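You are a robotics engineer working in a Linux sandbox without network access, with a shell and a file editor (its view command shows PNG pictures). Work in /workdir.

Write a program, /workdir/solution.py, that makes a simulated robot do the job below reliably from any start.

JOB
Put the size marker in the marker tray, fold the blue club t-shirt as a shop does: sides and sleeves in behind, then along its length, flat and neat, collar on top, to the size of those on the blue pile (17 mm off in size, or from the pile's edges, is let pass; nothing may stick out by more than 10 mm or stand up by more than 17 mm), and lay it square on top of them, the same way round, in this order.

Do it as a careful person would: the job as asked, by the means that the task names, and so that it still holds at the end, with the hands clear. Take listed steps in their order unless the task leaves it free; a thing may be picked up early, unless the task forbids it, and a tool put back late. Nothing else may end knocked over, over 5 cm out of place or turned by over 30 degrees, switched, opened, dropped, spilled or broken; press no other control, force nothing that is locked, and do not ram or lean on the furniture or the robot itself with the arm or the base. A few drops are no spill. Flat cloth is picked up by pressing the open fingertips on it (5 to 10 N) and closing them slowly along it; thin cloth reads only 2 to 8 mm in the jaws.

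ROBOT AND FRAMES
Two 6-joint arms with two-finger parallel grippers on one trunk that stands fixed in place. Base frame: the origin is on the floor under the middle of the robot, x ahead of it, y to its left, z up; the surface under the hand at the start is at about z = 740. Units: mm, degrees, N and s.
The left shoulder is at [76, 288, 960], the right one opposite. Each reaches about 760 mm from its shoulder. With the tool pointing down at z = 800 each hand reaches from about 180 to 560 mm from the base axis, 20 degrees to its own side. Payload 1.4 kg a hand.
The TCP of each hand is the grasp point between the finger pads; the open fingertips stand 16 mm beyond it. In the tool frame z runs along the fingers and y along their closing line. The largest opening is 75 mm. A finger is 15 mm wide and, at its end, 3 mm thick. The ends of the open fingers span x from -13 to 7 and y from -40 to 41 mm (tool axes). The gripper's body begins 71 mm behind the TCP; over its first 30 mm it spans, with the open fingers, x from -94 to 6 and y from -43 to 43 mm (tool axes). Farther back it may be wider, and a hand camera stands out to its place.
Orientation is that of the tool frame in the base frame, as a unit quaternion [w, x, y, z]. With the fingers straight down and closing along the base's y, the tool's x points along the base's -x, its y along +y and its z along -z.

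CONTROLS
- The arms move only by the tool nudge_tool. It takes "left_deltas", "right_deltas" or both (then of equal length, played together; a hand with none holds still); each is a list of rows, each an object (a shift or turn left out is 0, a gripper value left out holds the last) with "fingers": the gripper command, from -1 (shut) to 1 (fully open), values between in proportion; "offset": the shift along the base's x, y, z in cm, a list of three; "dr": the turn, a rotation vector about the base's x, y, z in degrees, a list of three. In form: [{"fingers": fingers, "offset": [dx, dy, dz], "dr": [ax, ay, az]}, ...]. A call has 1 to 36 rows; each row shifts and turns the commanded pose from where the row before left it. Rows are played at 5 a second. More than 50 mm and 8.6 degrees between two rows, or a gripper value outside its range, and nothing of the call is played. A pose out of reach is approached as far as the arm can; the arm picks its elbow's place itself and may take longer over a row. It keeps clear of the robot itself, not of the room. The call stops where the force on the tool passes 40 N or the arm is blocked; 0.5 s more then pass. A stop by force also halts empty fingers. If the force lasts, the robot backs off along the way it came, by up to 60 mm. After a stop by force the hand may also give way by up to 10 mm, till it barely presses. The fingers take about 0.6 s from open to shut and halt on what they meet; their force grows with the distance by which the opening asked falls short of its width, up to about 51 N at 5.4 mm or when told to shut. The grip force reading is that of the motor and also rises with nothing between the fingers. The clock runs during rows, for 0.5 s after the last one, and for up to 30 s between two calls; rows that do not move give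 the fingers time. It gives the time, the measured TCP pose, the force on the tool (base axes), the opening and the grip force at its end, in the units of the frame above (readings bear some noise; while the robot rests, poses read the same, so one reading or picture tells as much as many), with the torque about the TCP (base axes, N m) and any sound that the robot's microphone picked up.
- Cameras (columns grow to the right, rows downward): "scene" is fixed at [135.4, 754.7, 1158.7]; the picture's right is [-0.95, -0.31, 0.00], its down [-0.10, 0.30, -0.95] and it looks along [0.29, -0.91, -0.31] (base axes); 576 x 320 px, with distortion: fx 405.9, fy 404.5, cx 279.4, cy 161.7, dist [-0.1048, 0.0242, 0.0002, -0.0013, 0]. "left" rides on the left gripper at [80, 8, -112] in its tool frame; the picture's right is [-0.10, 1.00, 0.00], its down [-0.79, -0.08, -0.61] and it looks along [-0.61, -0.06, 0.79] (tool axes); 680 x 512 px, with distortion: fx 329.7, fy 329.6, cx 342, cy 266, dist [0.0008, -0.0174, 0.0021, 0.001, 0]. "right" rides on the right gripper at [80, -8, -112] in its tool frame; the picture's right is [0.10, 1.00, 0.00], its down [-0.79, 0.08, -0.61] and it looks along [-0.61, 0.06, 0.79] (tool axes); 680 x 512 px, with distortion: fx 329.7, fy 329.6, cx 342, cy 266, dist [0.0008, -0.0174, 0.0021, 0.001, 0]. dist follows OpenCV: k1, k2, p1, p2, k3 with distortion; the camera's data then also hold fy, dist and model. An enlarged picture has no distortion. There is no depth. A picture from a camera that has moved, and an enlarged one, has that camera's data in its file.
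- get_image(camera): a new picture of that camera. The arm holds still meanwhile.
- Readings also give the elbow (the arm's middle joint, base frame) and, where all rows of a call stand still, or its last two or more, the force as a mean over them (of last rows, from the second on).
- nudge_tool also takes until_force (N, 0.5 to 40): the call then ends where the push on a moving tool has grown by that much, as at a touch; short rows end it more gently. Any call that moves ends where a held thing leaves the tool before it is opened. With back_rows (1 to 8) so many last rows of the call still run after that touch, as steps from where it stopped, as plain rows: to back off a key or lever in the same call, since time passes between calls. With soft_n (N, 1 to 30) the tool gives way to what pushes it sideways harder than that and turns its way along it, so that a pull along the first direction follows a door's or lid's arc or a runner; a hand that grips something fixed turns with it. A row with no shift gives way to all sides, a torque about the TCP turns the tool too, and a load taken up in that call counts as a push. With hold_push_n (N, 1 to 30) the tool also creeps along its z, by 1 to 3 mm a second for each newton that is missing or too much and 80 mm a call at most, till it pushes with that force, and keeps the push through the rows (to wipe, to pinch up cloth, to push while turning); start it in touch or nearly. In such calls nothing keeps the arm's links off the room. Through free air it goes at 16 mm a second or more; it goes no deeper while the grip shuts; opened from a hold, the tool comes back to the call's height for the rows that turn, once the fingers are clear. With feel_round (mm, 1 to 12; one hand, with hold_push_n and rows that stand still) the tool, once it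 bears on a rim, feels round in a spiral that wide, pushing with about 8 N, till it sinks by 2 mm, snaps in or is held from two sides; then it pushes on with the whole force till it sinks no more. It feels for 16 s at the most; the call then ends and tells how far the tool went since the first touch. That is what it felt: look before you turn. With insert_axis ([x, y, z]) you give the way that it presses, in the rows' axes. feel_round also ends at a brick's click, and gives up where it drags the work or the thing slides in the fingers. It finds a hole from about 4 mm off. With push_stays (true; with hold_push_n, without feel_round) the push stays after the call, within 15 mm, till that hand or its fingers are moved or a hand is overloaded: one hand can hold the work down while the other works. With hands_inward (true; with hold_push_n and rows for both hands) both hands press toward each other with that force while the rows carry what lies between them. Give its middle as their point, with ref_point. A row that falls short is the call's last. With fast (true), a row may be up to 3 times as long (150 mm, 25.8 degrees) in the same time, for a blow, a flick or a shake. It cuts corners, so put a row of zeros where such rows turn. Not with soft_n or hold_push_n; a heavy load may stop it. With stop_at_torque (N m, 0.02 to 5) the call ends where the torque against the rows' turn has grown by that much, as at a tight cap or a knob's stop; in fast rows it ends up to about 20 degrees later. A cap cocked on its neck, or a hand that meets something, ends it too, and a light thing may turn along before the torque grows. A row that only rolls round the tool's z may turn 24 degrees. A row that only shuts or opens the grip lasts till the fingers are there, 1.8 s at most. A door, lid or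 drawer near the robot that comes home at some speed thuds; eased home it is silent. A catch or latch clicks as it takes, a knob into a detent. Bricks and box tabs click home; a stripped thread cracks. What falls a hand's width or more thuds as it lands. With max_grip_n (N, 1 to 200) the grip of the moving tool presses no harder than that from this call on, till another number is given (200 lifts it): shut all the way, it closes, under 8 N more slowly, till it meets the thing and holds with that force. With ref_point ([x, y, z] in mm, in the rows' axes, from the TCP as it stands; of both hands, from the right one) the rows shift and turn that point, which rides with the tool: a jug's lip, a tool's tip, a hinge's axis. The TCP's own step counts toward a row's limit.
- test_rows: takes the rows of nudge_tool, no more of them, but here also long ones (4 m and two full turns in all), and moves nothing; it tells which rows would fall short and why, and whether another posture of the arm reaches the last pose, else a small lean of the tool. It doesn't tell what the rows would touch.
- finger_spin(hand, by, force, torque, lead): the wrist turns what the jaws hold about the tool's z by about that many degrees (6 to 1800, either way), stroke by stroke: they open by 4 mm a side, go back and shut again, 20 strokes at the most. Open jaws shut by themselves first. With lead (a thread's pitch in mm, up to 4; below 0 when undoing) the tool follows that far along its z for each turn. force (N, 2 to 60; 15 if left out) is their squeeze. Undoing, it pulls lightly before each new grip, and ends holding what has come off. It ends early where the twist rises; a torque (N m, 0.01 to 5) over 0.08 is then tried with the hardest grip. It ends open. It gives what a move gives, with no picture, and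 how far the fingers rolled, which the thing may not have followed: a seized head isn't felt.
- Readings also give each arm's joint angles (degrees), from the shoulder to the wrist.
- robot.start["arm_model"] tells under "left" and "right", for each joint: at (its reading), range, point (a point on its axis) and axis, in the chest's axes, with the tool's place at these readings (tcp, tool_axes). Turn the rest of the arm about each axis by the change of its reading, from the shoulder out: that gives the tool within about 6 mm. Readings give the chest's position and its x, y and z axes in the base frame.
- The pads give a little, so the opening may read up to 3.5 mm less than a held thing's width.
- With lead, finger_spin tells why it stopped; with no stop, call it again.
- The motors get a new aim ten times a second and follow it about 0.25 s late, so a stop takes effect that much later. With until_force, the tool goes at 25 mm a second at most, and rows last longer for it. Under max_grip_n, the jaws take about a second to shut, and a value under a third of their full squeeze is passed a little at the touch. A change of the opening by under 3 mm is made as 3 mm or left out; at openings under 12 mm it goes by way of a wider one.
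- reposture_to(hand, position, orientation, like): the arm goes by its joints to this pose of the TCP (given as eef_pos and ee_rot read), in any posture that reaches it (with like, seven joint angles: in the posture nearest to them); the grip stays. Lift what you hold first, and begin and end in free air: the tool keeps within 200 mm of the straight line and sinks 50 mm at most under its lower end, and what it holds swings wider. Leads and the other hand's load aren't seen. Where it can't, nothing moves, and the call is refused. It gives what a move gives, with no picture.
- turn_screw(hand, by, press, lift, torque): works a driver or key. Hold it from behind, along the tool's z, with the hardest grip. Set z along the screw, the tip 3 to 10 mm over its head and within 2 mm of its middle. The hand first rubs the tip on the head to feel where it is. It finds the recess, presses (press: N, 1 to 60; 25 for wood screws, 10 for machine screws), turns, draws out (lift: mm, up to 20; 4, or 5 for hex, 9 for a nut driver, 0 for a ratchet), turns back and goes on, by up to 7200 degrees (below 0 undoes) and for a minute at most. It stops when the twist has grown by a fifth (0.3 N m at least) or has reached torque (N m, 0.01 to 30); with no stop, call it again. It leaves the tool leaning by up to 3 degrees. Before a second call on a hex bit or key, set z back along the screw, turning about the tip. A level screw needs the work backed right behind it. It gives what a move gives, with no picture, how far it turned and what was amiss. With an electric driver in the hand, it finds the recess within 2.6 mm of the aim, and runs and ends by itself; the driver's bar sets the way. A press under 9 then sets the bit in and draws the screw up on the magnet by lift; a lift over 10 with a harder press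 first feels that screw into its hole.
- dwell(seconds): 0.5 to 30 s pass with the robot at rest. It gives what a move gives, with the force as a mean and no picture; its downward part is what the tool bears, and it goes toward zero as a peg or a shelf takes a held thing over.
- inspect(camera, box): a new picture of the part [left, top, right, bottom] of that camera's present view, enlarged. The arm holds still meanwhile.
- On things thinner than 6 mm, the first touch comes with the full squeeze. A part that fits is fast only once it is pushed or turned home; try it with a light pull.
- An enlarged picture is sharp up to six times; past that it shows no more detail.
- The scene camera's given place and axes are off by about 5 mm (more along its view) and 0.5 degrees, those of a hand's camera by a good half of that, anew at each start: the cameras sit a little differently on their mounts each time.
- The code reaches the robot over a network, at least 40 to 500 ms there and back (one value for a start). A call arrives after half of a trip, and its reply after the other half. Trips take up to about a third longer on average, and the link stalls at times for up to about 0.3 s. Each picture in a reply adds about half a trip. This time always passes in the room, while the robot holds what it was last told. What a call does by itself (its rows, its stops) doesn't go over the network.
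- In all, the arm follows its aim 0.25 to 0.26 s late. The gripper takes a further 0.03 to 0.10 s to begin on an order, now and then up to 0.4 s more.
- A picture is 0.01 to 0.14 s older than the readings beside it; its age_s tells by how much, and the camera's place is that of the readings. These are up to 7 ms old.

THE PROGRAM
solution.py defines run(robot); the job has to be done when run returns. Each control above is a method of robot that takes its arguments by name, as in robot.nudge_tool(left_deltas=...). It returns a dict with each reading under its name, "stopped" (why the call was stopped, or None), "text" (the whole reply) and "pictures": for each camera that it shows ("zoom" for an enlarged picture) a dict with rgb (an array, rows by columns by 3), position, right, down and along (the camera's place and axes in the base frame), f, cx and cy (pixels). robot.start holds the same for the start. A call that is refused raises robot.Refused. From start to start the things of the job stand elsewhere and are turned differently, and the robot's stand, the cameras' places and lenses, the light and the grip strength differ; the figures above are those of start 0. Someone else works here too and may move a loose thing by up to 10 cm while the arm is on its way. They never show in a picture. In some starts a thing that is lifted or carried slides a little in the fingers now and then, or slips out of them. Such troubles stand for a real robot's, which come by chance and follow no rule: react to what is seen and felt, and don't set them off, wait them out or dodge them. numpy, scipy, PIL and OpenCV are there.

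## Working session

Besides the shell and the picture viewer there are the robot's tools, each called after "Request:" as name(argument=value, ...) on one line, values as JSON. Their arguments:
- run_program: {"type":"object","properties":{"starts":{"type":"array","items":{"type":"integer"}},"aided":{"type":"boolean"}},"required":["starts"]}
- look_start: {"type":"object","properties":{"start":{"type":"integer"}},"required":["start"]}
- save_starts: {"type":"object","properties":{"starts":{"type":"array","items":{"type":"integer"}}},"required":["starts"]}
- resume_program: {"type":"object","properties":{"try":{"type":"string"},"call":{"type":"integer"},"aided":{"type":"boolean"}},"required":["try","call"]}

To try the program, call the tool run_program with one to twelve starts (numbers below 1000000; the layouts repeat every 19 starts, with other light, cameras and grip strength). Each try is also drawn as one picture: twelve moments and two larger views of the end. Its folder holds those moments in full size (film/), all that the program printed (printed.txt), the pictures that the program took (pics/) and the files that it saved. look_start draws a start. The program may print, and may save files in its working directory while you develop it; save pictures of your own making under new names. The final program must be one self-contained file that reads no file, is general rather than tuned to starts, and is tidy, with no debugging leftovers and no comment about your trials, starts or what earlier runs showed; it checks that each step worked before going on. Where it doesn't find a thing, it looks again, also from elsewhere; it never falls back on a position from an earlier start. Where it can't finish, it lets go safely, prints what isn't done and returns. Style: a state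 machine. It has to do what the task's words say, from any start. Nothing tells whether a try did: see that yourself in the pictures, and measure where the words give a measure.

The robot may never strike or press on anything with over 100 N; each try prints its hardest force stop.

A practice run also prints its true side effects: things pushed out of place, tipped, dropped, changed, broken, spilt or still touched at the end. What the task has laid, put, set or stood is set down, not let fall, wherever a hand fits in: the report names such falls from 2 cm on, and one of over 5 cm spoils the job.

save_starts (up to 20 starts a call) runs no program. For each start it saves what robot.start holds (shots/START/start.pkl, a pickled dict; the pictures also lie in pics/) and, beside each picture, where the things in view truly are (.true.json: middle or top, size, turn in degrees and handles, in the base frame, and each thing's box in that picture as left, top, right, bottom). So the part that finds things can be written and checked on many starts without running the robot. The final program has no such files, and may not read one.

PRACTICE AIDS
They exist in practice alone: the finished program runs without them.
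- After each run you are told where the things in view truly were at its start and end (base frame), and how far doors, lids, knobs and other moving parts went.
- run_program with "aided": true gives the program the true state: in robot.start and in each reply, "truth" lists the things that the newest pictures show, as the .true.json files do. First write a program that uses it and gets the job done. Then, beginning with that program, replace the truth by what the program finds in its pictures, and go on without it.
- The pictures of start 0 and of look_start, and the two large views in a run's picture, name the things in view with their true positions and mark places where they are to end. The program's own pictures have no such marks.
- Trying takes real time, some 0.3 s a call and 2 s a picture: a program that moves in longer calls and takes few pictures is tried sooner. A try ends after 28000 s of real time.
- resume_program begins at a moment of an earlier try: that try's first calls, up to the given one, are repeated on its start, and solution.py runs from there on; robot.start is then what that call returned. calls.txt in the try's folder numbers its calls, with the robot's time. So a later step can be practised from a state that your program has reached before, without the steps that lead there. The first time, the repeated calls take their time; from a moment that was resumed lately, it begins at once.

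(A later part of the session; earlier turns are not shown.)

```bash
cd /workdir && cat part2.py devkit.py mk.sh fake.py
```

```text
# ---------------------------------------------------------------- surveying

# Looks at the flat shirt for the left hand, mirrored for the right one:
# mm short of its middle, mm aside, height, degrees of spin, least lean and sideways tilt.
SURVEY = [(100, 60, 1000, 0, 6, 25), (0, 75, 880, 80, 0, 0), (150, -60, 875, 20, 16, 25), (100, 0, 875, -60, 0, 25),
          (150, 75, 875, -60, 16, -25), (0, 0, 930, 0, 0, -25)]


def survey_pose(arm, middle, short, aside, height, spin, lean, tilt):
    mirror, way = np.sign(arm.base[1]), bearing(middle - arm.base)
    radius = np.clip(np.linalg.norm((middle - arm.base)[:2]) - short, 330, 440)
    tip = arm.base * [1, 1, 0] + radius * toward(way) + mirror * aside * toward(way + 90) + height * UP
    return Pose(tip, turn(mirror * tilt * toward(way)) @ arm.reaching(tip, way + mirror * spin, lean, spare=14).axes)


def rest_pose(arm):
    tip = arm.base * [1, 1, 0] + [270, 0, 1000]
    return arm.reaching(tip, 0)


def sight(view, shirt):
    """The camera fixed on the flat shirt's outline, or None."""
    fix = fix_camera(view, shirt)
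    if fix is None or fix.share < 0.7:
        other = fix_camera(view, match_shirt([view])[0])
        if other is not None and (fix is None or other.share > fix.share):
            fix = other
    return fix if fix is not None and fix.share > 0.55 else None


def survey(rig):
    pictures = rig.state["pictures"]
    views = [rig.hand_view(hand, pictures[hand]) for hand in HANDS]
    shirt, score = match_shirt(views + [View(pictures["scene"])])
    sightings = [(view, fix) for view in views if (fix := sight(view, shirt))]
    if sightings:
        shirt, _ = rig.calibrate(sightings, shirt)
    for hand, other in (HANDS, HANDS[::-1]):
        rig.move({other: rest_pose(rig.arms[other])}, openings={other: 75})
        for look in SURVEY:
            rig.move({hand: survey_pose(rig.arms[hand], shirt.at(0, 0), *look)}, openings={hand: 75})
            view = rig.look(hand)
            views.append(view)
            if fix := sight(view, shirt):
                sightings.append((view, fix))
                shirt, misfit = rig.calibrate(sightings, shirt)
            log("survey", hand, fix and round(fix.share, 2), np.array(shirt))
    log("misfit", misfit)
    for view in views:
        view.centre, view.axes = rig.camera(view, rig.arms[view.hand].errors)
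    return shirt, views


def watch_pose(arm, target, facing=0.0, height=1020.0):
    """A pose from which the hand camera has the target in the free part of its picture."""
    best = (-np.inf, None)
    for lean in sorted(range(-32, 50, 4), key=abs):
        axes = tool_axes(facing, lean, facing)
        camera_height = height + (axes @ ([80, 0, -112] - TIP))[2] - target[2]
        camera = target - camera_height * np.tan(np.radians(19 + lean)) * toward(facing) + camera_height * UP
        pose = Pose(camera - axes @ ([80, 0, -112] - TIP), axes)
        spare = arm.solve(pose)[1]
        if spare > 10:
            return pose
        best = max(best, (spare, pose), key=lambda item: item[0])
    return best[1]


def fit_shirt(edges, shirt, doubt=(100, 100, 30), fold_doubt=(10, 40)):
    """Moves the shirt and its folds onto the edges seen; also gives each edge point's distance from the result."""
    points, normals = edges
    frame, folds = shirt.frame, np.array(shirt.folds, float).reshape(-1, 2)
    prior = 12 / np.r_[doubt, np.tile(fold_doubt, len(folds))]
    moved = np.zeros(len(prior))
    for reach in (30, 20, 14, 10, 7, 5, 4, 3, 3):
        model, outward, owners = visible_edges(folds)
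        local = frame.local(points)
        tree = cKDTree(np.c_[model, 20 * outward])
        distance, nearest = tree.query(np.c_[local, 20 * normals @ turn(frame.yaw * UP)[:2, :2]])
        normal, offset = outward[nearest], local - model[nearest]
        weight = (distance < 4 * reach + 10) / (1 + (offset ** 2).sum(1) / reach ** 2)
        slopes = np.c_[normal, np.radians(local[:, 0] * normal[:, 1] - local[:, 1] * normal[:, 0])]
        for index in range(len(folds)):
            slopes = np.c_[slopes, (owners[nearest] == index)[:, None] * np.c_[slopes[:, 2], np.ones(len(local))]]
        step = np.linalg.lstsq(np.vstack([slopes * weight[:, None], np.diag(prior)]),
                               np.r_[(offset * normal).sum(1) * weight, -prior * moved], rcond=None)[0]
        moved += step
        frame, folds = frame.moved(*step[:3]), folds + step[3:].reshape(-1, 2)
    return Shirt(frame, folds), np.linalg.norm(offset, axis=1)

# ---------------------------------------------------------------- dev only
import time, pickle, os
np.set_printoptions(precision=1, suppress=True, linewidth=200)
_log = open('log.txt', 'a')
def log(*a):
    _log.write(' '.join(str(x) for x in a) + '\n'); _log.flush()
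def truth(r, name):
    return ([o for o in r.get('truth') or [] if o['name'] == name] + [None])[0]
def shirt_truth(sh):
    c=np.array(sh['own_corners'])[:,:2]; v=(c[0]-c[1])+(c[3]-c[2]); return Frame(*c.mean(0),bearing(v)-90).moved(226-173.5)
class Spy:
    def __init__(s, r): s.r = r; s.start = r.start; s.Refused = r.Refused; s.n = 0; s.m = ''; s.tag = ''; s.rig=None; s.seen={}
    def __getattr__(s, k):
        def f(**kw):
            t = time.time(); r = getattr(s.r, k)(**kw); s.n += 1
            for o in r.get('truth') or []: s.seen[o['name']]=o
            if 'left_eef_pos' in r:
                msg = f"{s.n} [{s.tag}] t={r['time_s']} rt={time.time()-t:.0f} {(r['stopped'] or '')[:70]}"
                old=s.rig.state; s.rig.state=r
                for h in HANDS:
                    if h + '_deltas' in kw: msg += f" | {h[0]} {s.rig.pose(h).tip} F{np.round(r[h+'_ft_force']).astype(int)} w{r[h+'_gripper_width']} g{r[h+'_grip_force']}"
                s.rig.state=old
                log(msg)
                for l in r['text'].split('\n'):
                    if not (l.startswith(('left_', 'right_', 'chest', 'time_s', 'stopped in')) or 'allow a turn' in l or 'stops so far' in l): log('     !', l[:170])
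            o = truth(r, 'blue club t-shirt')
            if o:
                m = '   truth ' + ' '.join(f"{k}={np.array(v).astype(int).tolist() if k!='lies_open' else v}" for k, v in o.items() if k not in ('name', 'corners', 'box'))
                if m != s.m: log(m)
                s.m = m
            return r
        return f
def begin(robot):
    spy = Spy(robot); rig = Rig(spy); spy.rig = rig
    if 'left_eef_pos' not in robot.start: rig.state = spy.dwell(seconds=0.5)
    return rig
def key(rig):
    p = rig.robot.r.get_image(camera='scene')['pictures']['scene']
    return '/workdir/tmp/state_%d_%d_%d.pkl' % tuple(int(round(x * 10)) for x in p['position'])
def calibrated(rig):
    k = rig.key = key(rig)
    if os.path.exists(k):
        d = pickle.load(open(k, 'rb')); shirt = Frame(*d['shirt']).moved(226)
        for h in HANDS: rig.arms[h].errors = d[h]
    else:
        shirt, views = survey(rig)
        pickle.dump(dict(shirt=tuple(shirt.moved(-226)), **{h: rig.arms[h].errors for h in HANDS}), open(k, 'wb'))
    for h in HANDS: log(h, rig.arms[h].errors)
    o = truth(rig.robot.start, 'blue club t-shirt')
    log('shirt', np.array(shirt), o and np.array(shirt) - shirt_truth(o))
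    return shirt
def check(rig, ways, n=5):
    at = {h: rig.pose(h) for h in HANDS}; m = [999] * 4
    ways = {h: w if isinstance(w, list) else [w] for h, w in ways.items()}
    for goals in zip(*ways.values()):
        goals = {**at, **dict(zip(ways, goals))}
        for t in np.arange(1, n + 1) / n:
            P = {h: blend(at[h], goals[h], t) for h in HANDS}; B = {h: rig.arms[h].balls(P[h]) for h in HANDS}
            m = np.minimum(m, [rig.arms[h].solve(P[h])[1] for h in HANDS] + [gap_between(*B.values()), min(gap_to_stand(b) for b in B.values())])
        at = goals
    return m
def go(rig, tag, ways, **kw):
    rig.robot.tag = tag; m = check(rig, ways)
    if (m < [2, 2, 25, 15]).any(): log('   tight', tag, m)
    return rig.move(ways, **kw)
def plan_view(views, frame=Frame(0, 0, 0), xr=(150, 850), yr=(-500, 500), z=746, s=1.0):
    G = grid_on(frame, np.arange(xr[1], xr[0], -s), np.arange(yr[1], yr[0], -s), z); out = np.zeros(G.shape, np.float32); W = np.zeros(G.shape[:2], np.float32) + 1e-9
    for v in views:
        d = v.centre - G; w = (d[..., 2] / np.linalg.norm(d, axis=2)) ** 12 * v.sample(cv2.erode(v.clear, np.ones((3, 3)), borderValue=0).astype(np.float32), G)
        out += v.sample(v.rgb, G) * w[..., None]; W += w
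    im = (255 * (out / W[..., None] / 255) ** .7).astype(np.uint8)
    for x in range(-1000, 1000, 100):
        if xr[0] < x <= xr[1]: r = int((xr[1] - x) / s); im[r, ::4] = 255; cv2.putText(im, str(x), (2, r - 2), 0, 0.4, (255, 0, 0), 1)
        if yr[0] < x <= yr[1]: c = int((yr[1] - x) / s); im[::4, c] = 255; cv2.putText(im, str(x), (c + 2, 12), 0, 0.4, (255, 0, 0), 1)
    return im
def overview(rig, middle, name=None, apart=125, facing=22):
    ways = {h: watch_pose(rig.arms[h], np.array([middle[0], middle[1] + m * (apart-55), 745.]), -m * facing) for h, m in zip(HANDS, (1, -1))}
    go(rig, 'look', ways, openings={h: 75 for h in HANDS})
    views = [rig.look(h) for h in HANDS]
    if name: cv2.imwrite(name + '.png', plan_view(views, xr=(150, 750), yr=(int(middle[1]) - 350, int(middle[1]) + 350))[..., ::-1])
    return views
HEMS=[(273,130),(199,141),(180,131),(254,152),(284,60),(198,173),(248,86),(246,115),(208,-145),(270,134),(236,49),(261,35),(295,79),(220,49),(302,13),(279,53),(246,162),(242,65),(240,80)]
TRAYS=[(555,-275),(555,-275),(505,-275),(555,-325),(605,-375),(505,-275),(505,-275),(555,-325),(505,-525),(555,-325),(555,-325),(555,-325),(555,-325),(505,-325),(605,-375),(555,-325),(555,-275),(555,-325),(555,-325)]
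def layout(shirt):
    shirt=shirt.moved(-226)
    return int(np.argmin([np.hypot(shirt.x-x,shirt.y-y) for x,y in HEMS]))
def lifted(pose, dz): return Pose(pose.tip + dz * UP, pose.axes)
def on_table(pose): return lifted(pose, 6 * abs(pose.axes[2, 0]))
def zoom(rig, p, half=60):
    v = rig.sv = getattr(rig, 'sv', None) or rig.look('scene'); u = v.project(np.array([p]))[0]
    x, y = np.clip(u[0], half, 576 - half), np.clip(u[1], half * .56, 320 - half * .56)
    rig.robot.inspect(camera='scene', box=[int(x - half), int(y - half * .55), int(x + half), int(y + half * .55)])
def each(f): return {h: f(h, m) for h, m in zip(HANDS, (1, -1))}
def run_ways(rig, tag, ws, **kw): return go(rig, tag, {h: [w[h] for w in ws] for h in ws[0]}, **kw)
def descend(rig, poses, widths, last=3):
    run_ways(rig, 'above', [eased(rig, {h: lifted(p, z) for h, p in poses.items()}) for z in (70, 24)], openings=widths)
    go(rig, 'near', {h: lifted(p, last) for h, p in poses.items()}, step=12)
    log('    aim', *[(poses[h].tip, rig.pose(h).tip - poses[h].tip) for h in poses])
STILL = {'offset': [0, 0, 0]}
def pinch(rig, widths, push=7, n=4, wait=6, axis=False):
    rows = {h: [STILL] * wait + [{'fingers': finger_command(w)} for w in np.linspace(widths[h], 0, n + 1)[1:]] for h in widths}
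    rig.robot.tag = f'pinch {widths} push{push} n{n} wait{wait}'
    rig.play(rows, hold_push_n=push, **({'insert_axis': [0, 0, -1]} if axis else {}))
def variant():
    for k in range(100):
        try: os.close(os.open('/workdir/tmp/claim_%d' % k, os.O_CREAT | os.O_EXCL)); log('VARIANT', k); return k
        except FileExistsError: pass
#!/bin/bash
rm -f tmp/claim_*; cat core.py part2.py devkit.py "$@" > solution.py
# dry run of solution.py against a kinematic stand-in (no cloth): catches typos and tight poses
import sys, os, pickle, json, numpy as np
from scipy.spatial.transform import Rotation
class Fake:
    class Refused(Exception): pass
    def __init__(s, i):
        s.start = pickle.load(open(f'/workdir/shots/{i}/start.pkl', 'rb')); s.st = {k: v for k, v in s.start.items() if k != 'pictures'}; s.st['text'] = ''; s.st['stopped'] = None
        s.start['truth'] = [o for c in ['scene', 'left', 'right'] for o in json.load(open(f'/workdir/shots/{i}/pics/000_{c}.true.json'))['things']]; s.st.pop('truth', None)
    def nudge_tool(s, **kw):
        for h in ('left', 'right'):
            for r in kw.get(h + '_deltas', []):
                assert np.linalg.norm(r.get('offset', [0])) <= 5*(3 if kw.get('fast') else 1) and np.linalg.norm(r.get('dr', [0])) <= 8.6*(3 if kw.get('fast') else 1)
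                s.st[h + '_eef_pos'] = np.add(s.st[h + '_eef_pos'], 10 * np.array(r.get('offset', [0, 0, 0])))
                w, x, y, z = s.st[h + '_ee_rot']; q = (Rotation.from_rotvec(np.radians(r.get('dr', [0, 0, 0]))) * Rotation.from_quat([x, y, z, w])).as_quat(); s.st[h + '_ee_rot'] = [q[3], *q[:3]]
                if 'fingers' in r: s.st[h + '_gripper_width'] = max(3, (r['fingers'] + 1) * 37.5)
        return dict(s.st)
    def dwell(s, **kw): return dict(s.st)
    def get_image(s, camera): return {'pictures': {camera: s.start['pictures'][camera]}, 'truth': s.start['truth']}
    def inspect(s, **kw): return {}
os.makedirs('/workdir/tmp/dry', exist_ok=True); os.chdir('/workdir/tmp/dry'); open('log.txt', 'w')
G = {}; exec(open('/workdir/solution.py').read(), G); G['variant'] = lambda: int(sys.argv[2]) if len(sys.argv) > 2 else 0
G['calibrated'] = lambda rig: setattr(rig,'key','state.pkl') or G['shirt_truth'](G['truth'](rig.robot.start, 'blue club t-shirt'))
G['fit_shirt'] = lambda e, sh, **k: (G['Shirt'](sh.frame, np.array(sh.folds, float).reshape(-1, 2)), np.zeros(5))
G['true_shirt'] = lambda rig: (np.array([[520, 60.], [520, 0]]), np.array([510, 30.]))
for i in map(int, sys.argv[1].split(',')): G['log']('=== layout', i); G['run'](Fake(i))
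```

```bash
cd /workdir && cat ops2.py; echo ------; sed -n '/^def grab/,/^def /p' ops3.py; echo -----; cat ops5.py | sed -n '1,40p'; echo ------; cat ops6.py | sed -n '1,50p'; echo -----; cat ops11.py e24.py e25.py; sed -n '/^def look_pose/,/^def /p' ops7.py;  sed -n '/^def tips/,/^def /p' ops9.py
```

```text
def both_edges(views, z): return tuple(np.vstack(x) for x in zip(*[edges_on(v, z) for v in views]))
def find(rig, guess, z, name=None):
    views = overview(rig, guess.frame.at(0, 0), name); fits = []
    E = both_edges(views, z); g, _ = fit_shirt(E, guess, fold_doubt=(3, 10))
    for v in views:
        sh, d = fit_shirt(edges_on(v, z), g); fits.append(sh); log('   ', v.hand, np.array(sh.frame), sh.folds.ravel(), round((d < 4).sum() / max((d < 25).sum(), 1), 2), (d < 4).sum())
    sh = Shirt(Frame(*np.mean([f.frame for f in fits], 0)), np.mean([f.folds for f in fits], 0)); log('found', name, np.array(sh.frame), sh.folds.ravel(), 'off', np.array(sh.frame) - guess.frame)
    return sh
def aim(rig, shirt, poses, widths, z=743, hover=70):
    go(rig, 'hover', eased(rig, {h: lifted(p, hover) for h, p in poses.items()}), openings=widths); out = {}
    for h, p in poses.items():
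        pts, nor = edges_on(rig.look(h), z); near = np.linalg.norm(pts - p.tip[:2], axis=1) < 130
        sh, d = fit_shirt((pts[near], nor[near]), shirt, doubt=(10, 10, .3), fold_doubt=(.01, .01))
        fix = np.r_[sh.frame.world(shirt.frame.local(p.tip)) - p.tip[:2], 0]; log('    hover', h, fix, near.sum(), (d < 3).sum())
        out[h] = Pose(p.tip + fix * (np.linalg.norm(fix) < 20), p.axes)
    go(rig, 'above', {h: lifted(p, 24) for h, p in out.items()})
    go(rig, 'near', {h: lifted(p, 3) for h, p in out.items()}, step=12)
    log('    aim', *[(out[h].tip, rig.pose(h).tip - out[h].tip) for h in out])
    return out
def grab(rig, shirt, P, w, z=743, push=7):
    W = {h: w for h in P}
    for k in range(3):
        aim(rig, shirt, P, W, z); pinch(rig, W, push, 3, 6)
        if min(rig.opening(h) for h in P) > 1: return True
        log('MISSED'); rig.play({h: [{'fingers': finger_command(w)}] for h in P})
    raise Trouble('missed')
def slide2(rig, c0, c1, spots, width, facing, push=4, step=12, stretch=0, z0=743):
    def at(t, z):
        F = Frame(*(np.array(c0) + t * (np.array(c1) - c0))); u = np.subtract(spots['left'], spots['right']); u = u / np.linalg.norm(u) * stretch * t / 2
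        out = {}
        for h, m in zip(HANDS, (1, -1)):
            p = F.at(*(spots[h] + m * u), z); f = F.yaw + facing[h]; b = bearing(p - rig.arms[h].base)
            out[h] = rig.arms[h].reaching(p, f, heading=f if abs(wrapped(f - b)) < 90 else f + 180, spare=10)
        return out
    descend(rig, at(0, z0), {h: width for h in spots}, last=1)
    rig.robot.tag = 'slide'; ws = [at(t, z0) for t in np.linspace(0, 1, 7)[1:]]; ways = {h: [w[h] for w in ws] for h in spots}; log('   check', check(rig, ways))
    rows = rig.rows_along(ways, step)
    rig.play({h: [STILL] * 6 + rows[h] + [STILL] for h in rows}, hold_push_n=push)
    log('   slid', *[rig.pose(h).tip - ws[-1][h].tip for h in HANDS])
    go(rig, 'up', {h: lifted(rig.pose(h), 40) for h in spots}, step=20)
def line_poses(rig, F, span, z):
    out = {}
    for h, m in zip(HANDS, (1, -1)):
        f = F.yaw - 180 if h == 'left' else F.yaw; p = F.at(m * span / 2, 0, z)
        for lean in range(0, 60, 3):
            P = Pose(p, tool_axes(f, lean, F.yaw - 90))
            if rig.arms[h].solve(P)[1] > 6: break
        out[h] = P
    return out
def under(rig, shirt, side, W, w=36, h=185, drag=0, pull=8, SL=186, SH=-214, step=18, skew=0):
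    F = shirt.frame.moved((SL + SH) / 2, side * W, skew); span = SL - SH
    grab(rig, shirt, line_poses(rig, F, span, 743), w)
    l, r = rig.pose('left').tip, rig.pose('right').tip; F = Frame(*((l + r) / 2)[:2], bearing(l - r)); span = np.linalg.norm(l - r)
    def at(d, z, p=pull): return line_poses(rig, F.moved(0, -side * d), span + p, 743 + z)
    run_ways(rig, 'lift', [at(10, 25), at(70, 85), at(h - 5, h)], step=step + 4)
    run_ways(rig, 'lay', [at(h - 35, h - 20), at(70 - drag * .5, 85), at(20 - drag * .8, 30, pull / 2), at(8 - drag, 10, 0)], step=step)
    rig.robot.tag = 'open'; rig.play(each(lambda h, m: [{'fingers': finger_command(22)}] * 2))
    run_ways(rig, 'off', [at(-3 - drag, 30, 0), at(-8 - drag, 80, 0)], step=15)
    return Shirt(shirt.frame.moved(0, side * (drag + 10)), list(shirt.folds) + [(side * 90 + skew, W)])
def halve(rig, shirt, w=40, inset=16, S0=0, h=245, pull=6, kind='R', push=7, drag=0):
    (a1, w1), (a2, w2) = shirt.folds[:2]; F = shirt.frame.moved(S0, (w1 - w2) / 2, (a1 + a2) / 2); half = (w1 + w2) / 2 - inset
    def at(d, z, p=pull, t=0):
        if kind == 'E': return each(lambda h, m: rig.arms[h].reaching(F.at(d, m * (half + p / 2), 745 + z), F.yaw, heading=F.yaw))
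        return each(lambda h, m: on_table(Pose(F.at(d, m * (half + p / 2), 745 + z), turn(t * toward(F.yaw - 90)) @ tool_axes(F.yaw - m * 90, 30 if m > 0 else 16, F.yaw - m * 90))))
    grab(rig, shirt, at(0, 0, 0), w, 748, push); rig.look('left'); rig.look('right')
    run_ways(rig, 'lift', [at(0, 30), at(20, 120, t=10), at(45, h, t=24)], step=20); rig.look('scene'); rig.look('left'); rig.look('right')
    run_ways(rig, 'lay', [at(15, h - 30, t=20), at(-90, 105, t=8), at(-150 - drag, 35), at(-170 - drag, 12, 0)], step=16); rig.look('scene')
    rig.robot.tag = 'open'; rig.play(each(lambda h, m: [{'fingers': finger_command(26)}] * 2))
    run_ways(rig, 'off', [at(-178 - drag, 40, 0), at(-180 - drag, 90, 0)], step=15)
    return Shirt(shirt.frame.moved(-175 - drag), list(shirt.folds) + [(180, -S0)])
def carry(rig, shirt, pile, w=44, deep=18, h=240, push=7, tilt=12):
    (a1, w1), (a2, w2), (a3, w3) = shirt.folds; A = rig.arms['right']
    F = shirt.frame.moved(-w3, (w1 - w2) / 2, (a1 + a2) / 2)
    go(rig, 'park', {'left': rest_pose(rig.arms['left'])})
    m = max((90, -90), key=lambda f: min(A.solve(Pose(pile.at(-100, 0, 815), tool_axes(pile.yaw + f, tilt, pile.yaw)))[1], A.solve(Pose(F.at(deep, 0), tool_axes(F.yaw + f)))[1]))
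    grab(rig, shirt, {'right': Pose(F.at(deep, 0, 748), tool_axes(F.yaw + m))}, w, 750, push); rig.look('right')
    def at(G, d, z, t): return {'right': Pose(G.at(d, 0, z), tool_axes(G.yaw + m, t, G.yaw))}
    run_ways(rig, 'lift', [at(F, deep + 10, 780, 0), at(F, 110, 880, 10), at(F.moved(0, -50), 125, 802 + h, 32)], step=20); rig.look('scene')
    run_ways(rig, 'over', [at(pile, 118, 802 + h, 28)], step=18); rig.look('scene'); rig.look('right')
    run_ways(rig, 'lay', [at(pile, 95, 802 + h - 30, 24), at(pile, -20, 905, tilt), at(pile, -85, 840, tilt), at(pile, -114 + 12, 818, tilt)], step=16); rig.look('scene'); rig.look('right')
    rig.robot.tag = 'open'; rig.play({'right': [{'fingers': finger_command(30)}] * 2})
    run_ways(rig, 'off', [at(pile, -112, 845, tilt), at(pile, -112, 900, 0)], step=15)
def marker_to_tray(rig, marker, tray):
    A = rig.arms['right']; go(rig, 'park', {'left': rest_pose(rig.arms['left'])})
    f = max((90, -90), key=lambda f: A.solve(Pose(marker.at(0, 0, 807), tool_axes(marker.yaw + f, 20, marker.yaw + f)))[1])
    P = Pose(marker.at(0, 0, 808), tool_axes(marker.yaw + f, 20, marker.yaw + f)); descend(rig, {'right': P}, {'right': 62}, last=0)
    rig.play({'right': [{'fingers': -1}]}, max_grip_n=20); Q = Pose(tray.at(0, 0, 751), tool_axes(0, 20, 0))
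    go(rig, 'carry', {'right': [lifted(P, 50), lifted(Q, 110), lifted(Q, 25)]}); go(rig, 'set', {'right': Q}, step=12)
    rig.play({'right': [{'fingers': finger_command(58)}]}, max_grip_n=200); go(rig, 'up', {'right': lifted(Q, 90)})
def pile_view(rig, pile, name):
    go(rig, 'look', {'right': watch_pose(rig.arms['right'], pile.at(0, 0, 810), 0, 1040)}, openings={'right': 75}); v = rig.look('right')
    cv2.imwrite(name + '.png', plan_view([v], pile, (-180, 180), (-180, 180), 812, .6)[..., ::-1]); zoom(rig, pile.at(0, 0, 800), 60)
------
def grab(rig, shirt, P, w, z=743, push=7, least=1.3):
    W = {h: w for h in P}
    for k in range(2):
        aim(rig, shirt, P, W, z); nip(rig, W, push)
        if min(rig.opening(h) for h in P) > least: return True
        log('MISSED'); go(rig, 'letgo', {h: [lifted(rig.pose(h), z) for z in (6, 10, 14, 30)] for h in P}, openings=W)
    raise Trouble('missed')
def flip(rig, shirt, W, w=36, near=242, far=622, pull=8, SL=186, SH=-214, step=22, kind=0):
-----
import json
from scipy import optimize
def setup(robot):
    rig=begin(robot); S=calibrated(rig); L=layout(S)
    things=[o for c in ['scene','left','right'] for o in json.load(open(f'/workdir/shots/{L}/pics/000_{c}.true.json'))['things']]
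    T=shirt_truth([o for o in things if o['name']=='blue club t-shirt'][0])
    rig.mine=lambda p: S.world(T.local(np.array(p,float))); rig.dyaw=S.yaw-T.yaw
    rig.frame_of=lambda o: Frame(*rig.mine(o['centre']),o['yaw']+90+rig.dyaw)
    rig.S,rig.L,rig.edge,rig.left_edge=S,L,TRAYS[L][0]-380,TRAYS[L][1]+775
    rig.pile=rig.frame_of(max([o for o in things if o['name']=='folded club t-shirt'],key=lambda o:o['centre'][2]))
    rig.wall=rig.mine((330,TRAYS[L][1]-175))[1]; rig.tray=Frame(*rig.mine(TRAYS[L]),0)
    for o in things: rig.robot.seen.setdefault(o['name'],o)
    return rig
def do_marker(rig):
    rig.look('scene'); marker_to_tray(rig,rig.frame_of(rig.robot.seen['size marker']),rig.tray)
def nip2(rig, widths, push=8):
    pinch(rig, widths, push, 4, 7, axis=True)
    if rig.state['stopped']: rig.robot.tag='reclose'; rig.play({h: [{'fingers': -1}] for h in widths})
def outward(arm, tip, axes, spare=5):
    return pitched(arm, tip, axes, bearing(np.array(tip)-arm.base), 0, spare)
def eased(rig, wanted, spare=6, gap=14):
    """The poses nearest in turn to those wanted that the arms can take side by side."""
    hands = list(wanted)
    def poses(v): return {h: Pose(wanted[h].tip, turn(v[3*i:3*i+3]) @ wanted[h].axes) for i, h in enumerate(hands)}
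    def faults(v):
        P = poses(v); B = {h: rig.arms[h].balls(P[h]) for h in hands}; out = []
        for h in hands:
            out += [spare - rig.arms[h].solve(P[h])[1], (20 - gap_to_stand(B[h])) / 3, (rig.wall + 15 - (B[h][:, 1] - B[h][:, 3]).min()) / 3]
        if len(hands) == 2: out.append((gap - gap_between(*B.values())) / 3)
        return np.maximum(out, 0)
    v = np.zeros(3 * len(hands))
    if faults(v).any(): v = optimize.least_squares(lambda v: np.r_[v / 12, faults(v)], v, x_scale=10, max_nfev=30, xtol=1e-3, ftol=1e-3).x
    if np.abs(v).max() > 8: log('     eased', v, faults(v).max().round(1))
    return poses(v)
def end_views(rig, F, z, name):
    go(rig, 'look', {'left': rest_pose(rig.arms['left'])})
    top_view(rig, F, 'v'+name, z+20); side_view(rig, F, 's'+name, z+10)
def carry2(rig, F, pile, kind, half=98, push=10):
    xp, t, w, along = {1: (48, half-32, 52, 1), 2: (70, half-26, 56, 1), 3: (62, half-35, 50, 0), 4: (62, half-19, 50, 0), 6: (0, half-25, 50, 0)}[kind]
    def at(G, d, z, pitch, t):
------
def pair(rig, F, d, t, z, lean, pitch=0):
    return eased(rig, each(lambda h, m: Pose(F.at(d, m*t, z), turn(pitch*toward(F.yaw-90)) @ tool_axes(F.yaw-m*90, lean, F.yaw-m*90))))
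def line_of(shirt, s):
    (a1, w1), (a2, w2) = shirt.folds[:2]; t1 = (w1 - s*np.cos(np.radians(a1)))/np.sin(np.radians(a1)); t2 = (w2 - s*np.cos(np.radians(a2)))/np.sin(np.radians(a2))
    return shirt.frame.moved(s, (t1+t2)/2, (a1+a2)/2), (t1-t2)/2
def take(rig, shirt, s, inset, w=40, push=10):
    F, half = line_of(shirt, s); t = half-inset; lean = np.interp(t, [35, 50, 70], [38, 30, 20]); W = {h: w for h in HANDS}
    aim(rig, shirt, pair(rig, F, 0, t, 750, lean), W, 749); nip2(rig, W, push)
    l, r = rig.pose('left').tip, rig.pose('right').tip; log('span', 2*t, np.linalg.norm(l-r))
    if min(rig.opening(h) for h in HANDS) < 1.3: raise Trouble('missed')
    return Frame(*((l+r)/2)[:2], F.yaw), max(t, np.linalg.norm(l-r)/2), lean
def leave(rig, F, d, t, z, lean, w=26, back=8):
    rig.robot.tag = 'open'; rig.play(each(lambda h, m: [{'fingers': finger_command(w)}] * 2))
    run_ways(rig, 'off', [pair(rig, F, d-back, t+8, z+28, lean), pair(rig, F, d-back, t+25, z+80, lean)], step=15)
def halveK(rig, shirt, inset=45, S0=-10, h=240, fwd=45):
    F, t, lean = take(rig, shirt, S0, inset)
    def at(d, z, pitch=0, p=1.5): return pair(rig, F, d, t+p, 745+z, lean, pitch)
    run_ways(rig, 'lift', [at(0, 30), at(fwd*.45, 120, 8), at(fwd, h, 16)], step=20); rig.look('scene')
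    run_ways(rig, 'lay', [at(fwd-30, h-30, 14), at(fwd-135, 105, 6), at(fwd-195, 40), at(fwd-215, 16, 0, 0)], step=16)
    leave(rig, F, fwd-215, t, 761, lean)
    return F.moved(fwd-215+98)
def halveB(rig, shirt, sp=105, inset=42, fwd=-40):
    F, t, lean = take(rig, shirt, sp, inset, 44, 12); H = 226+sp; h1 = 227-sp+30; G = F.moved(fwd-105)
    def at(d, z, pitch=0, p=1.5): return pair(rig, G, d, t+p, 745+z, lean, pitch)
    run_ways(rig, 'lift', [at(105-fwd, 30), at(105-fwd*.3, 150, 12), at(112, H+12, 25)], step=22); rig.look('scene')
    run_ways(rig, 'lay', [at(80, H-35, 20), at(-45, h1+20, 5), at(-30, h1), at(88, h1, 10)], step=18); rig.look('scene')
    run_ways(rig, 'lay', [at(75, h1-35, 8), at(sp-113+25, 62), at(sp-113, 34, 0, 0)], step=14); rig.look('scene')
    leave(rig, G, sp-113, t, 779, lean, 44, 0)
    return G
def halveT(rig, shirt, inset=35, L1=85):
    F, t, lean = take(rig, shirt, -226+L1, inset)
    def at(d, z, pitch=0, p=1.5): return pair(rig, F, d, t+p, 745+z, lean, pitch)
    run_ways(rig, 'tuck', [at(0, 30), at(25, L1+12), at(5, L1-15), at(-45, 40), at(-62, 16, 0, 0)], step=16)
    leave(rig, F, -62, t, 761, lean); rig.look('scene')
    n = rig.mine(rig.robot.seen['blue club t-shirt']['neck']); shirt = Shirt(shirt.frame.moved(*(shirt.frame.local(n)-[211, 0])), shirt.folds); side_view(rig, shirt.frame.moved(-60), 's4')
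    hem = shirt.frame.local(rig.mine(np.array(rig.robot.seen['blue club t-shirt']['own_corners'])[:2])); log('hem', hem.ravel())
    F, t, lean = take(rig, shirt, -10, inset); e = hem[:, 0].mean()+10-205
    run_ways(rig, 'roll', [at(-5, 30), at(-60, 100), at(e+125, 125), at(e+80, 95)], step=16); rig.look('scene')
    run_ways(rig, 'roll', [at(e+20, 40), at(e, 16, 0, 0)], step=14)
    leave(rig, F, e, t, 761, lean)
    return F.moved(e+98)
def slide3(rig, frames, spots, facing, z0=746, push=4, step=12, stretch=5):
    u = np.subtract(spots['left'], spots['right']); u = u/np.linalg.norm(u)*stretch/2
    def at(F, k):
        def one(h, m):
            p = F.at(*(spots[h]+m*u*k), z0); f = F.yaw+facing[h]; b = bearing(p-rig.arms[h].base)
            return rig.arms[h].reaching(p, f, heading=f if abs(wrapped(f-b)) < 90 else f+180, spare=10)
        return each(one)
    descend(rig, at(frames[0], 0), {h: 40 for h in HANDS}, last=1); ws = []
    for a, b in zip(frames, frames[1:]): ws += [Frame(*(np.array(a)+t*(np.array(b)-a))) for t in np.linspace(0, 1, 5)[1:]]
-----
def held(F, d, t, z, lean, v, roll=0):
    """v: pitch, yaw, extra roll of each hand"""
    return {h: Pose(F.at(d, m*t, z), turn(v[3*i+1]*UP)@turn(-m*(roll+v[3*i+2])*toward(F.yaw))@turn(v[3*i]*toward(F.yaw-90))@tool_axes(F.yaw-m*90, lean[i], F.yaw-m*90)) for i, (h, m) in enumerate(zip(HANDS, (1, -1)))}
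def fit_hold(rig, F, d, t, z, lean, v0, roll=0, start=None):
    def faults(v):
        P = held(F, d, t, z, lean, v, roll); B = {h: rig.arms[h].balls(P[h]) for h in HANDS}; out = []
        for h in HANDS: out += [5-rig.arms[h].solve(P[h])[1], (20-gap_to_stand(B[h]))/3, (rig.wall+10-(B[h][:, 1]-B[h][:, 3]).min())/3]
        return np.maximum(out+[(12-gap_between(*B.values()))/3], 0)
    v0 = np.array(v0, float)
    if not faults(v0).any(): return v0
    v = optimize.least_squares(lambda v: np.r_[(v-v0)/np.array([30, 6, 4]*2), faults(v)], v0 if start is None else start, x_scale=10, max_nfev=40, xtol=1e-3, ftol=1e-3).x
    if faults(v).max() > 1.5: log('     FAULT', d, z, v, faults(v))
    return v
def onto_pile2(rig, F, t, lean, roll, shirt, pull=3, w=40, push=10, z=750):
    pile = rig.pile; W = {h: w for h in HANDS}; zero = np.zeros(6)
    far = fit_hold(rig, pile, 112, t+pull, 1040, lean, zero, roll, np.array([25, 0, 0, 10, 0, 0.])); log('far', far); far = far*[1, 0, 0, 1, 0, 0]
    aim(rig, shirt, held(F, 0, t, z, lean, zero), W, 749)
    nip2(rig, W, push); l, r = rig.pose('left').tip, rig.pose('right').tip; log('span', 2*t, np.linalg.norm(l-r), 'moved', F.local(l), F.local(r))
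    if min(rig.opening(h) for h in HANDS) < 1.3: raise Trouble('missed')
    F = Frame(*((l+r)/2)[:2], F.yaw); t = (t+np.linalg.norm(l-r)/2)/2
    def at(G, d, z, k, q, p=pull): return held(G, d, t+p, z, lean, fit_hold(rig, G, d, t+p, z, lean, k*far, q*roll), q*roll)
    run_ways(rig, 'lift', [at(F, 0, 772, 0, 0), at(F, 10, 880, .1, .8), at(F, 10, 1040, .5, 1)], step=24); tips(rig, F, 'hang')
    run_ways(rig, 'over', [at(pile.moved(0, 130), 112, 1040, .8, 1), at(pile, 112, 1040, 1, 1)], step=20); rig.robot.dwell(seconds=.5); tips(rig, pile, 'over')
    run_ways(rig, 'lay', [at(pile, *a) for a in [(95, 1005, .85, 1), (45, 975, .6, 1), (-20, 915, .35, .6), (-75, 858, .1, .15), (-94, 835, 0, 0)]]+[at(pile, -103, 822, 0, 0, 0)], step=16)
    rig.robot.tag = 'open'; rig.play(each(lambda h, m: [{'fingers': finger_command(26)}] * 2))
    run_ways(rig, 'off', [at(pile, -108, 852, 0, 0, 4), at(pile, -100, 915, 0, 0, 10)], step=15)
def top_view(rig, F, name, z=760, R=170):
    hand = 'right'; z -= 6
    go(rig, 'look', {hand: look_pose(rig.arms[hand], F.at(-45, 0, z), min(z+290, 1090), 10)}, openings={hand: 75}); v = rig.look(hand)
    im = plan_view([v], F, (-R, R), (-R, R), z, .6); c = int(R / .6); a, b = int(114.5 / .6), int(94.5 / .6); cv2.rectangle(im, (c - b, c - a), (c + b, c + a), (255, 255, 0), 1)
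    cv2.imwrite(name + '.png', im[..., ::-1]); ts = np.arange(-160, 161.); K = v.cloth_or_table(grid_on(F, np.array([-80, -40, 0, 40, 70.]), ts, z))
    log('outline', *[(int(ts[k > .5].max()), int(ts[k > .5].min())) if (k > .5).any() else None for k in K]); return v
def run(robot):
    V=variant(); rig=setup(robot)
    t,roll=[(44,24),(56,24),(44,12),(56,12),(44,0),(56,0),(50,18),(50,18),(44,12),(56,24),(44,24),(56,12)][V%12]
    log('KIND',f't{t} r{roll}')
    do_marker(rig)
    sh=make_strip(rig,W=91,skew=0,total=163,skew2=1)
    goal=Frame(max(470,rig.edge+255),20,2)
    slide3(rig,[sh.frame,Frame((sh.frame.x+goal.x)/2+20,sh.frame.y-10,30),goal],{'left':np.array((130,35)),'right':np.array((-110,-35))},{'left':-40,'right':-20})
    sh=find(rig,Shirt(goal._replace(yaw=6),sh.folds),749,'v4'); tips(rig,sh.frame,'strip')
    F,half=line_of(sh,-24)
    onto_pile2(rig,F,t,(43,np.interp(t,[44,56],[16,6])),roll,sh)
    tips(rig,rig.pile,'end')
    end_views(rig,rig.pile,802,'6')
def piles(rig, tag):
    r = rig.robot.r.get_image(camera='scene'); P = sorted([o for o in r['truth'] if o['name'] == 'folded club t-shirt'], key=lambda o: -o['centre'][2])
    if len(P) < 3:
        r = rig.robot.r.get_image(camera='right'); P2 = sorted([o for o in r['truth'] if o['name'] == 'folded club t-shirt'], key=lambda o: -o['centre'][2])
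        if len(P2) > len(P): P = P2
    log('PILE', tag, *[(np.round(np.r_[rig.pile.local(rig.mine(o['centre'])), o['centre'][2], o['yaw']+90+rig.dyaw-rig.pile.yaw]).astype(int).tolist()) for o in P])
    return [rig.frame_of(o) for o in P]
def shot_of(rig, name, F, z, height, off=8):
    go(rig, 'look', {'right': eased(rig, {'right': look_pose(rig.arms['right'], F.at(0, 0, z), height, off)})['right']}, openings={'right': 75})
    p = rig.robot.get_image(camera='right')['pictures']['right']; v = rig.hand_view('right', p)
    pickle.dump(dict(picture=p, state={k: x for k, x in rig.state.items() if k.startswith('right')}, errors=rig.arms['right'].errors, pile=tuple(rig.pile), wall=rig.wall, tray=tuple(rig.tray), marker=tuple(rig.frame_of(rig.robot.seen['size marker']))), open(name+'.pkl', 'wb'))
def run(robot):
    V = variant(); rig = setup(robot); A = rig.arms['right']; pile = rig.pile
    log('KIND', V % 2, 'wall', round(pile.y-rig.wall))
    go(rig, 'park', {'left': rest_pose(rig.arms['left'])})
    shot_of(rig, 'm1', pile.moved(-20), 822, 960, 12); shot_of(rig, 't1', rig.tray, 750, 920, 20)
    do_marker(rig); shot_of(rig, 't2', rig.tray, 750, 920, 20)
    shot_of(rig, 'p1', pile.moved(-30), 802, 1020, 12); piles(rig, 'start')
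    if V % 3 == 0 and rig.L != 8:
        for lean in (0, 20):
            P = Pose(np.array([330, rig.wall+175+lean*2, 900.]), tool_axes(90, lean, 90)); go(rig, 'wall', {'right': P})
            go(rig, 'touch', {'right': Pose(P.tip-[0, 90, 0], P.axes)}, step=5, until_force=6); q = rig.pose('right'); B = A.balls(q)
            log('TOUCH', lean, 'tip to wall', q.tip[1]-rig.wall, 'ball gap', (B[:, 1]-B[:, 3]).min()-rig.wall); go(rig, 'back', {'right': P})
    # press-drag
    def on(F, z): return {'right': A.reaching(F.at(0, 0, z), 0, heading=0)}
    descend(rig, on(pile, 805), {'right': 60}, last=1); rows = rig.rows_along({'right': [on(pile._replace(y=pile.y+20), 805)['right']]}, 6); rig.robot.tag = 'drag'
    rig.play({'right': [STILL]*8+rows['right']+[STILL]*2}, hold_push_n=(4, 15)[V % 2], insert_axis=[0, 0, -1])
    go(rig, 'up', {'right': lifted(rig.pose('right'), 60)}); P = piles(rig, 'dragged')
    # shut fingers in the gap
    low = min(F.y for F in P); y = max(low-94-12, rig.wall+22); lean = np.interp(y-rig.wall, [20, 55], [18, 0])
    def gap(y, z, lean=lean): return Pose(np.array([pile.x, y, z]), tool_axes(0, lean, -90))
    B = A.balls(gap(y, 748)); log('gap', y-rig.wall, lean, (B[:, 1]-B[:, 3]).min()-rig.wall)
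    go(rig, 'gap', {'right': [gap(y+20, 900), gap(y, 830)]}, openings={'right': 0}); go(rig, 'down', {'right': gap(y, 748)}, step=10, until_force=8); piles(rig, 'down')
    go(rig, 'push', {'right': [gap(y+25, 748, lean/2), gap(y+55, 748, -10)]}, step=6); P = piles(rig, 'pushed')
    go(rig, 'up', {'right': [gap(y+45, 760, -5), gap(y+45, 900, 0)]})
    shot_of(rig, 'p2', P[0].moved(-30), 802, 1020, 12)
    # back with the flat of the open fingers
    def flat(t, z, G=pile): return Pose(G.at(0, t, z), tool_axes(G.yaw+90, 0, G.yaw+90))
    t0 = max(pile.local(F.at(0, 0))[1] for F in P)+94+28
    go(rig, 'side', {'right': [flat(t0, 900), flat(t0, 800)]}, openings={'right': 75}); go(rig, 'down', {'right': flat(t0, 750)}, step=12, until_force=8)
    go(rig, 'pushback', {'right': flat(94+9, 750)}, step=6); piles(rig, 'back')
    go(rig, 'up', {'right': [flat(115, 755), flat(115, 900)]}); shot_of(rig, 'p3', pile.moved(-30), 802, 1020, 12)
def look_pose(arm, target, height=1000.0, off=15.0):
    """A pose from which the hand camera looks nearly straight down on the target."""
    way = bearing(target - arm.base); best = (np.inf, None)
    for spin in (0, 25, -25, 50, -50, 75, -75):
        for lean in (0, -8, 8, -16, 16, 24):
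            for z in (height, height - 40):
                axes = tool_axes(way + spin, lean, way + spin); mount = axes @ ([80, 0, -112] - TIP); up = z + mount[2] - target[2]
                pose = Pose(target - up * np.tan(np.radians(off + lean)) * toward(way + spin) + up * UP - mount, axes)
                cost = abs(spin) / 25 + abs(lean) / 8 + (height - z) / 20 + 3 * max(0, 9 - arm.solve(pose)[1])
                best = min(best, (cost, pose), key=lambda item: item[0])
    return best[1]
def top_view(rig, F, name, z=760, R=170):
def tips(rig, F, tag='tips'):
    rig.look('scene'); o = rig.robot.seen['blue club t-shirt']; c = F.local(rig.mine(np.array(o['own_corners']))); n = F.local(rig.mine(np.array(o['neck'])))
    log(tag, np.round(c.ravel()).astype(int), 'neck', np.round(n).astype(int), 'top', o['top_z'], 'corners', np.round(F.local(rig.mine(np.array(o['corners']))).ravel()).astype(int)); return c[:2, 0].mean()
def halveC(rig, shirt, sp=140, inset=45, w=52, xt=505, short=50, pull=4, step=20, end_pitch=0):
```

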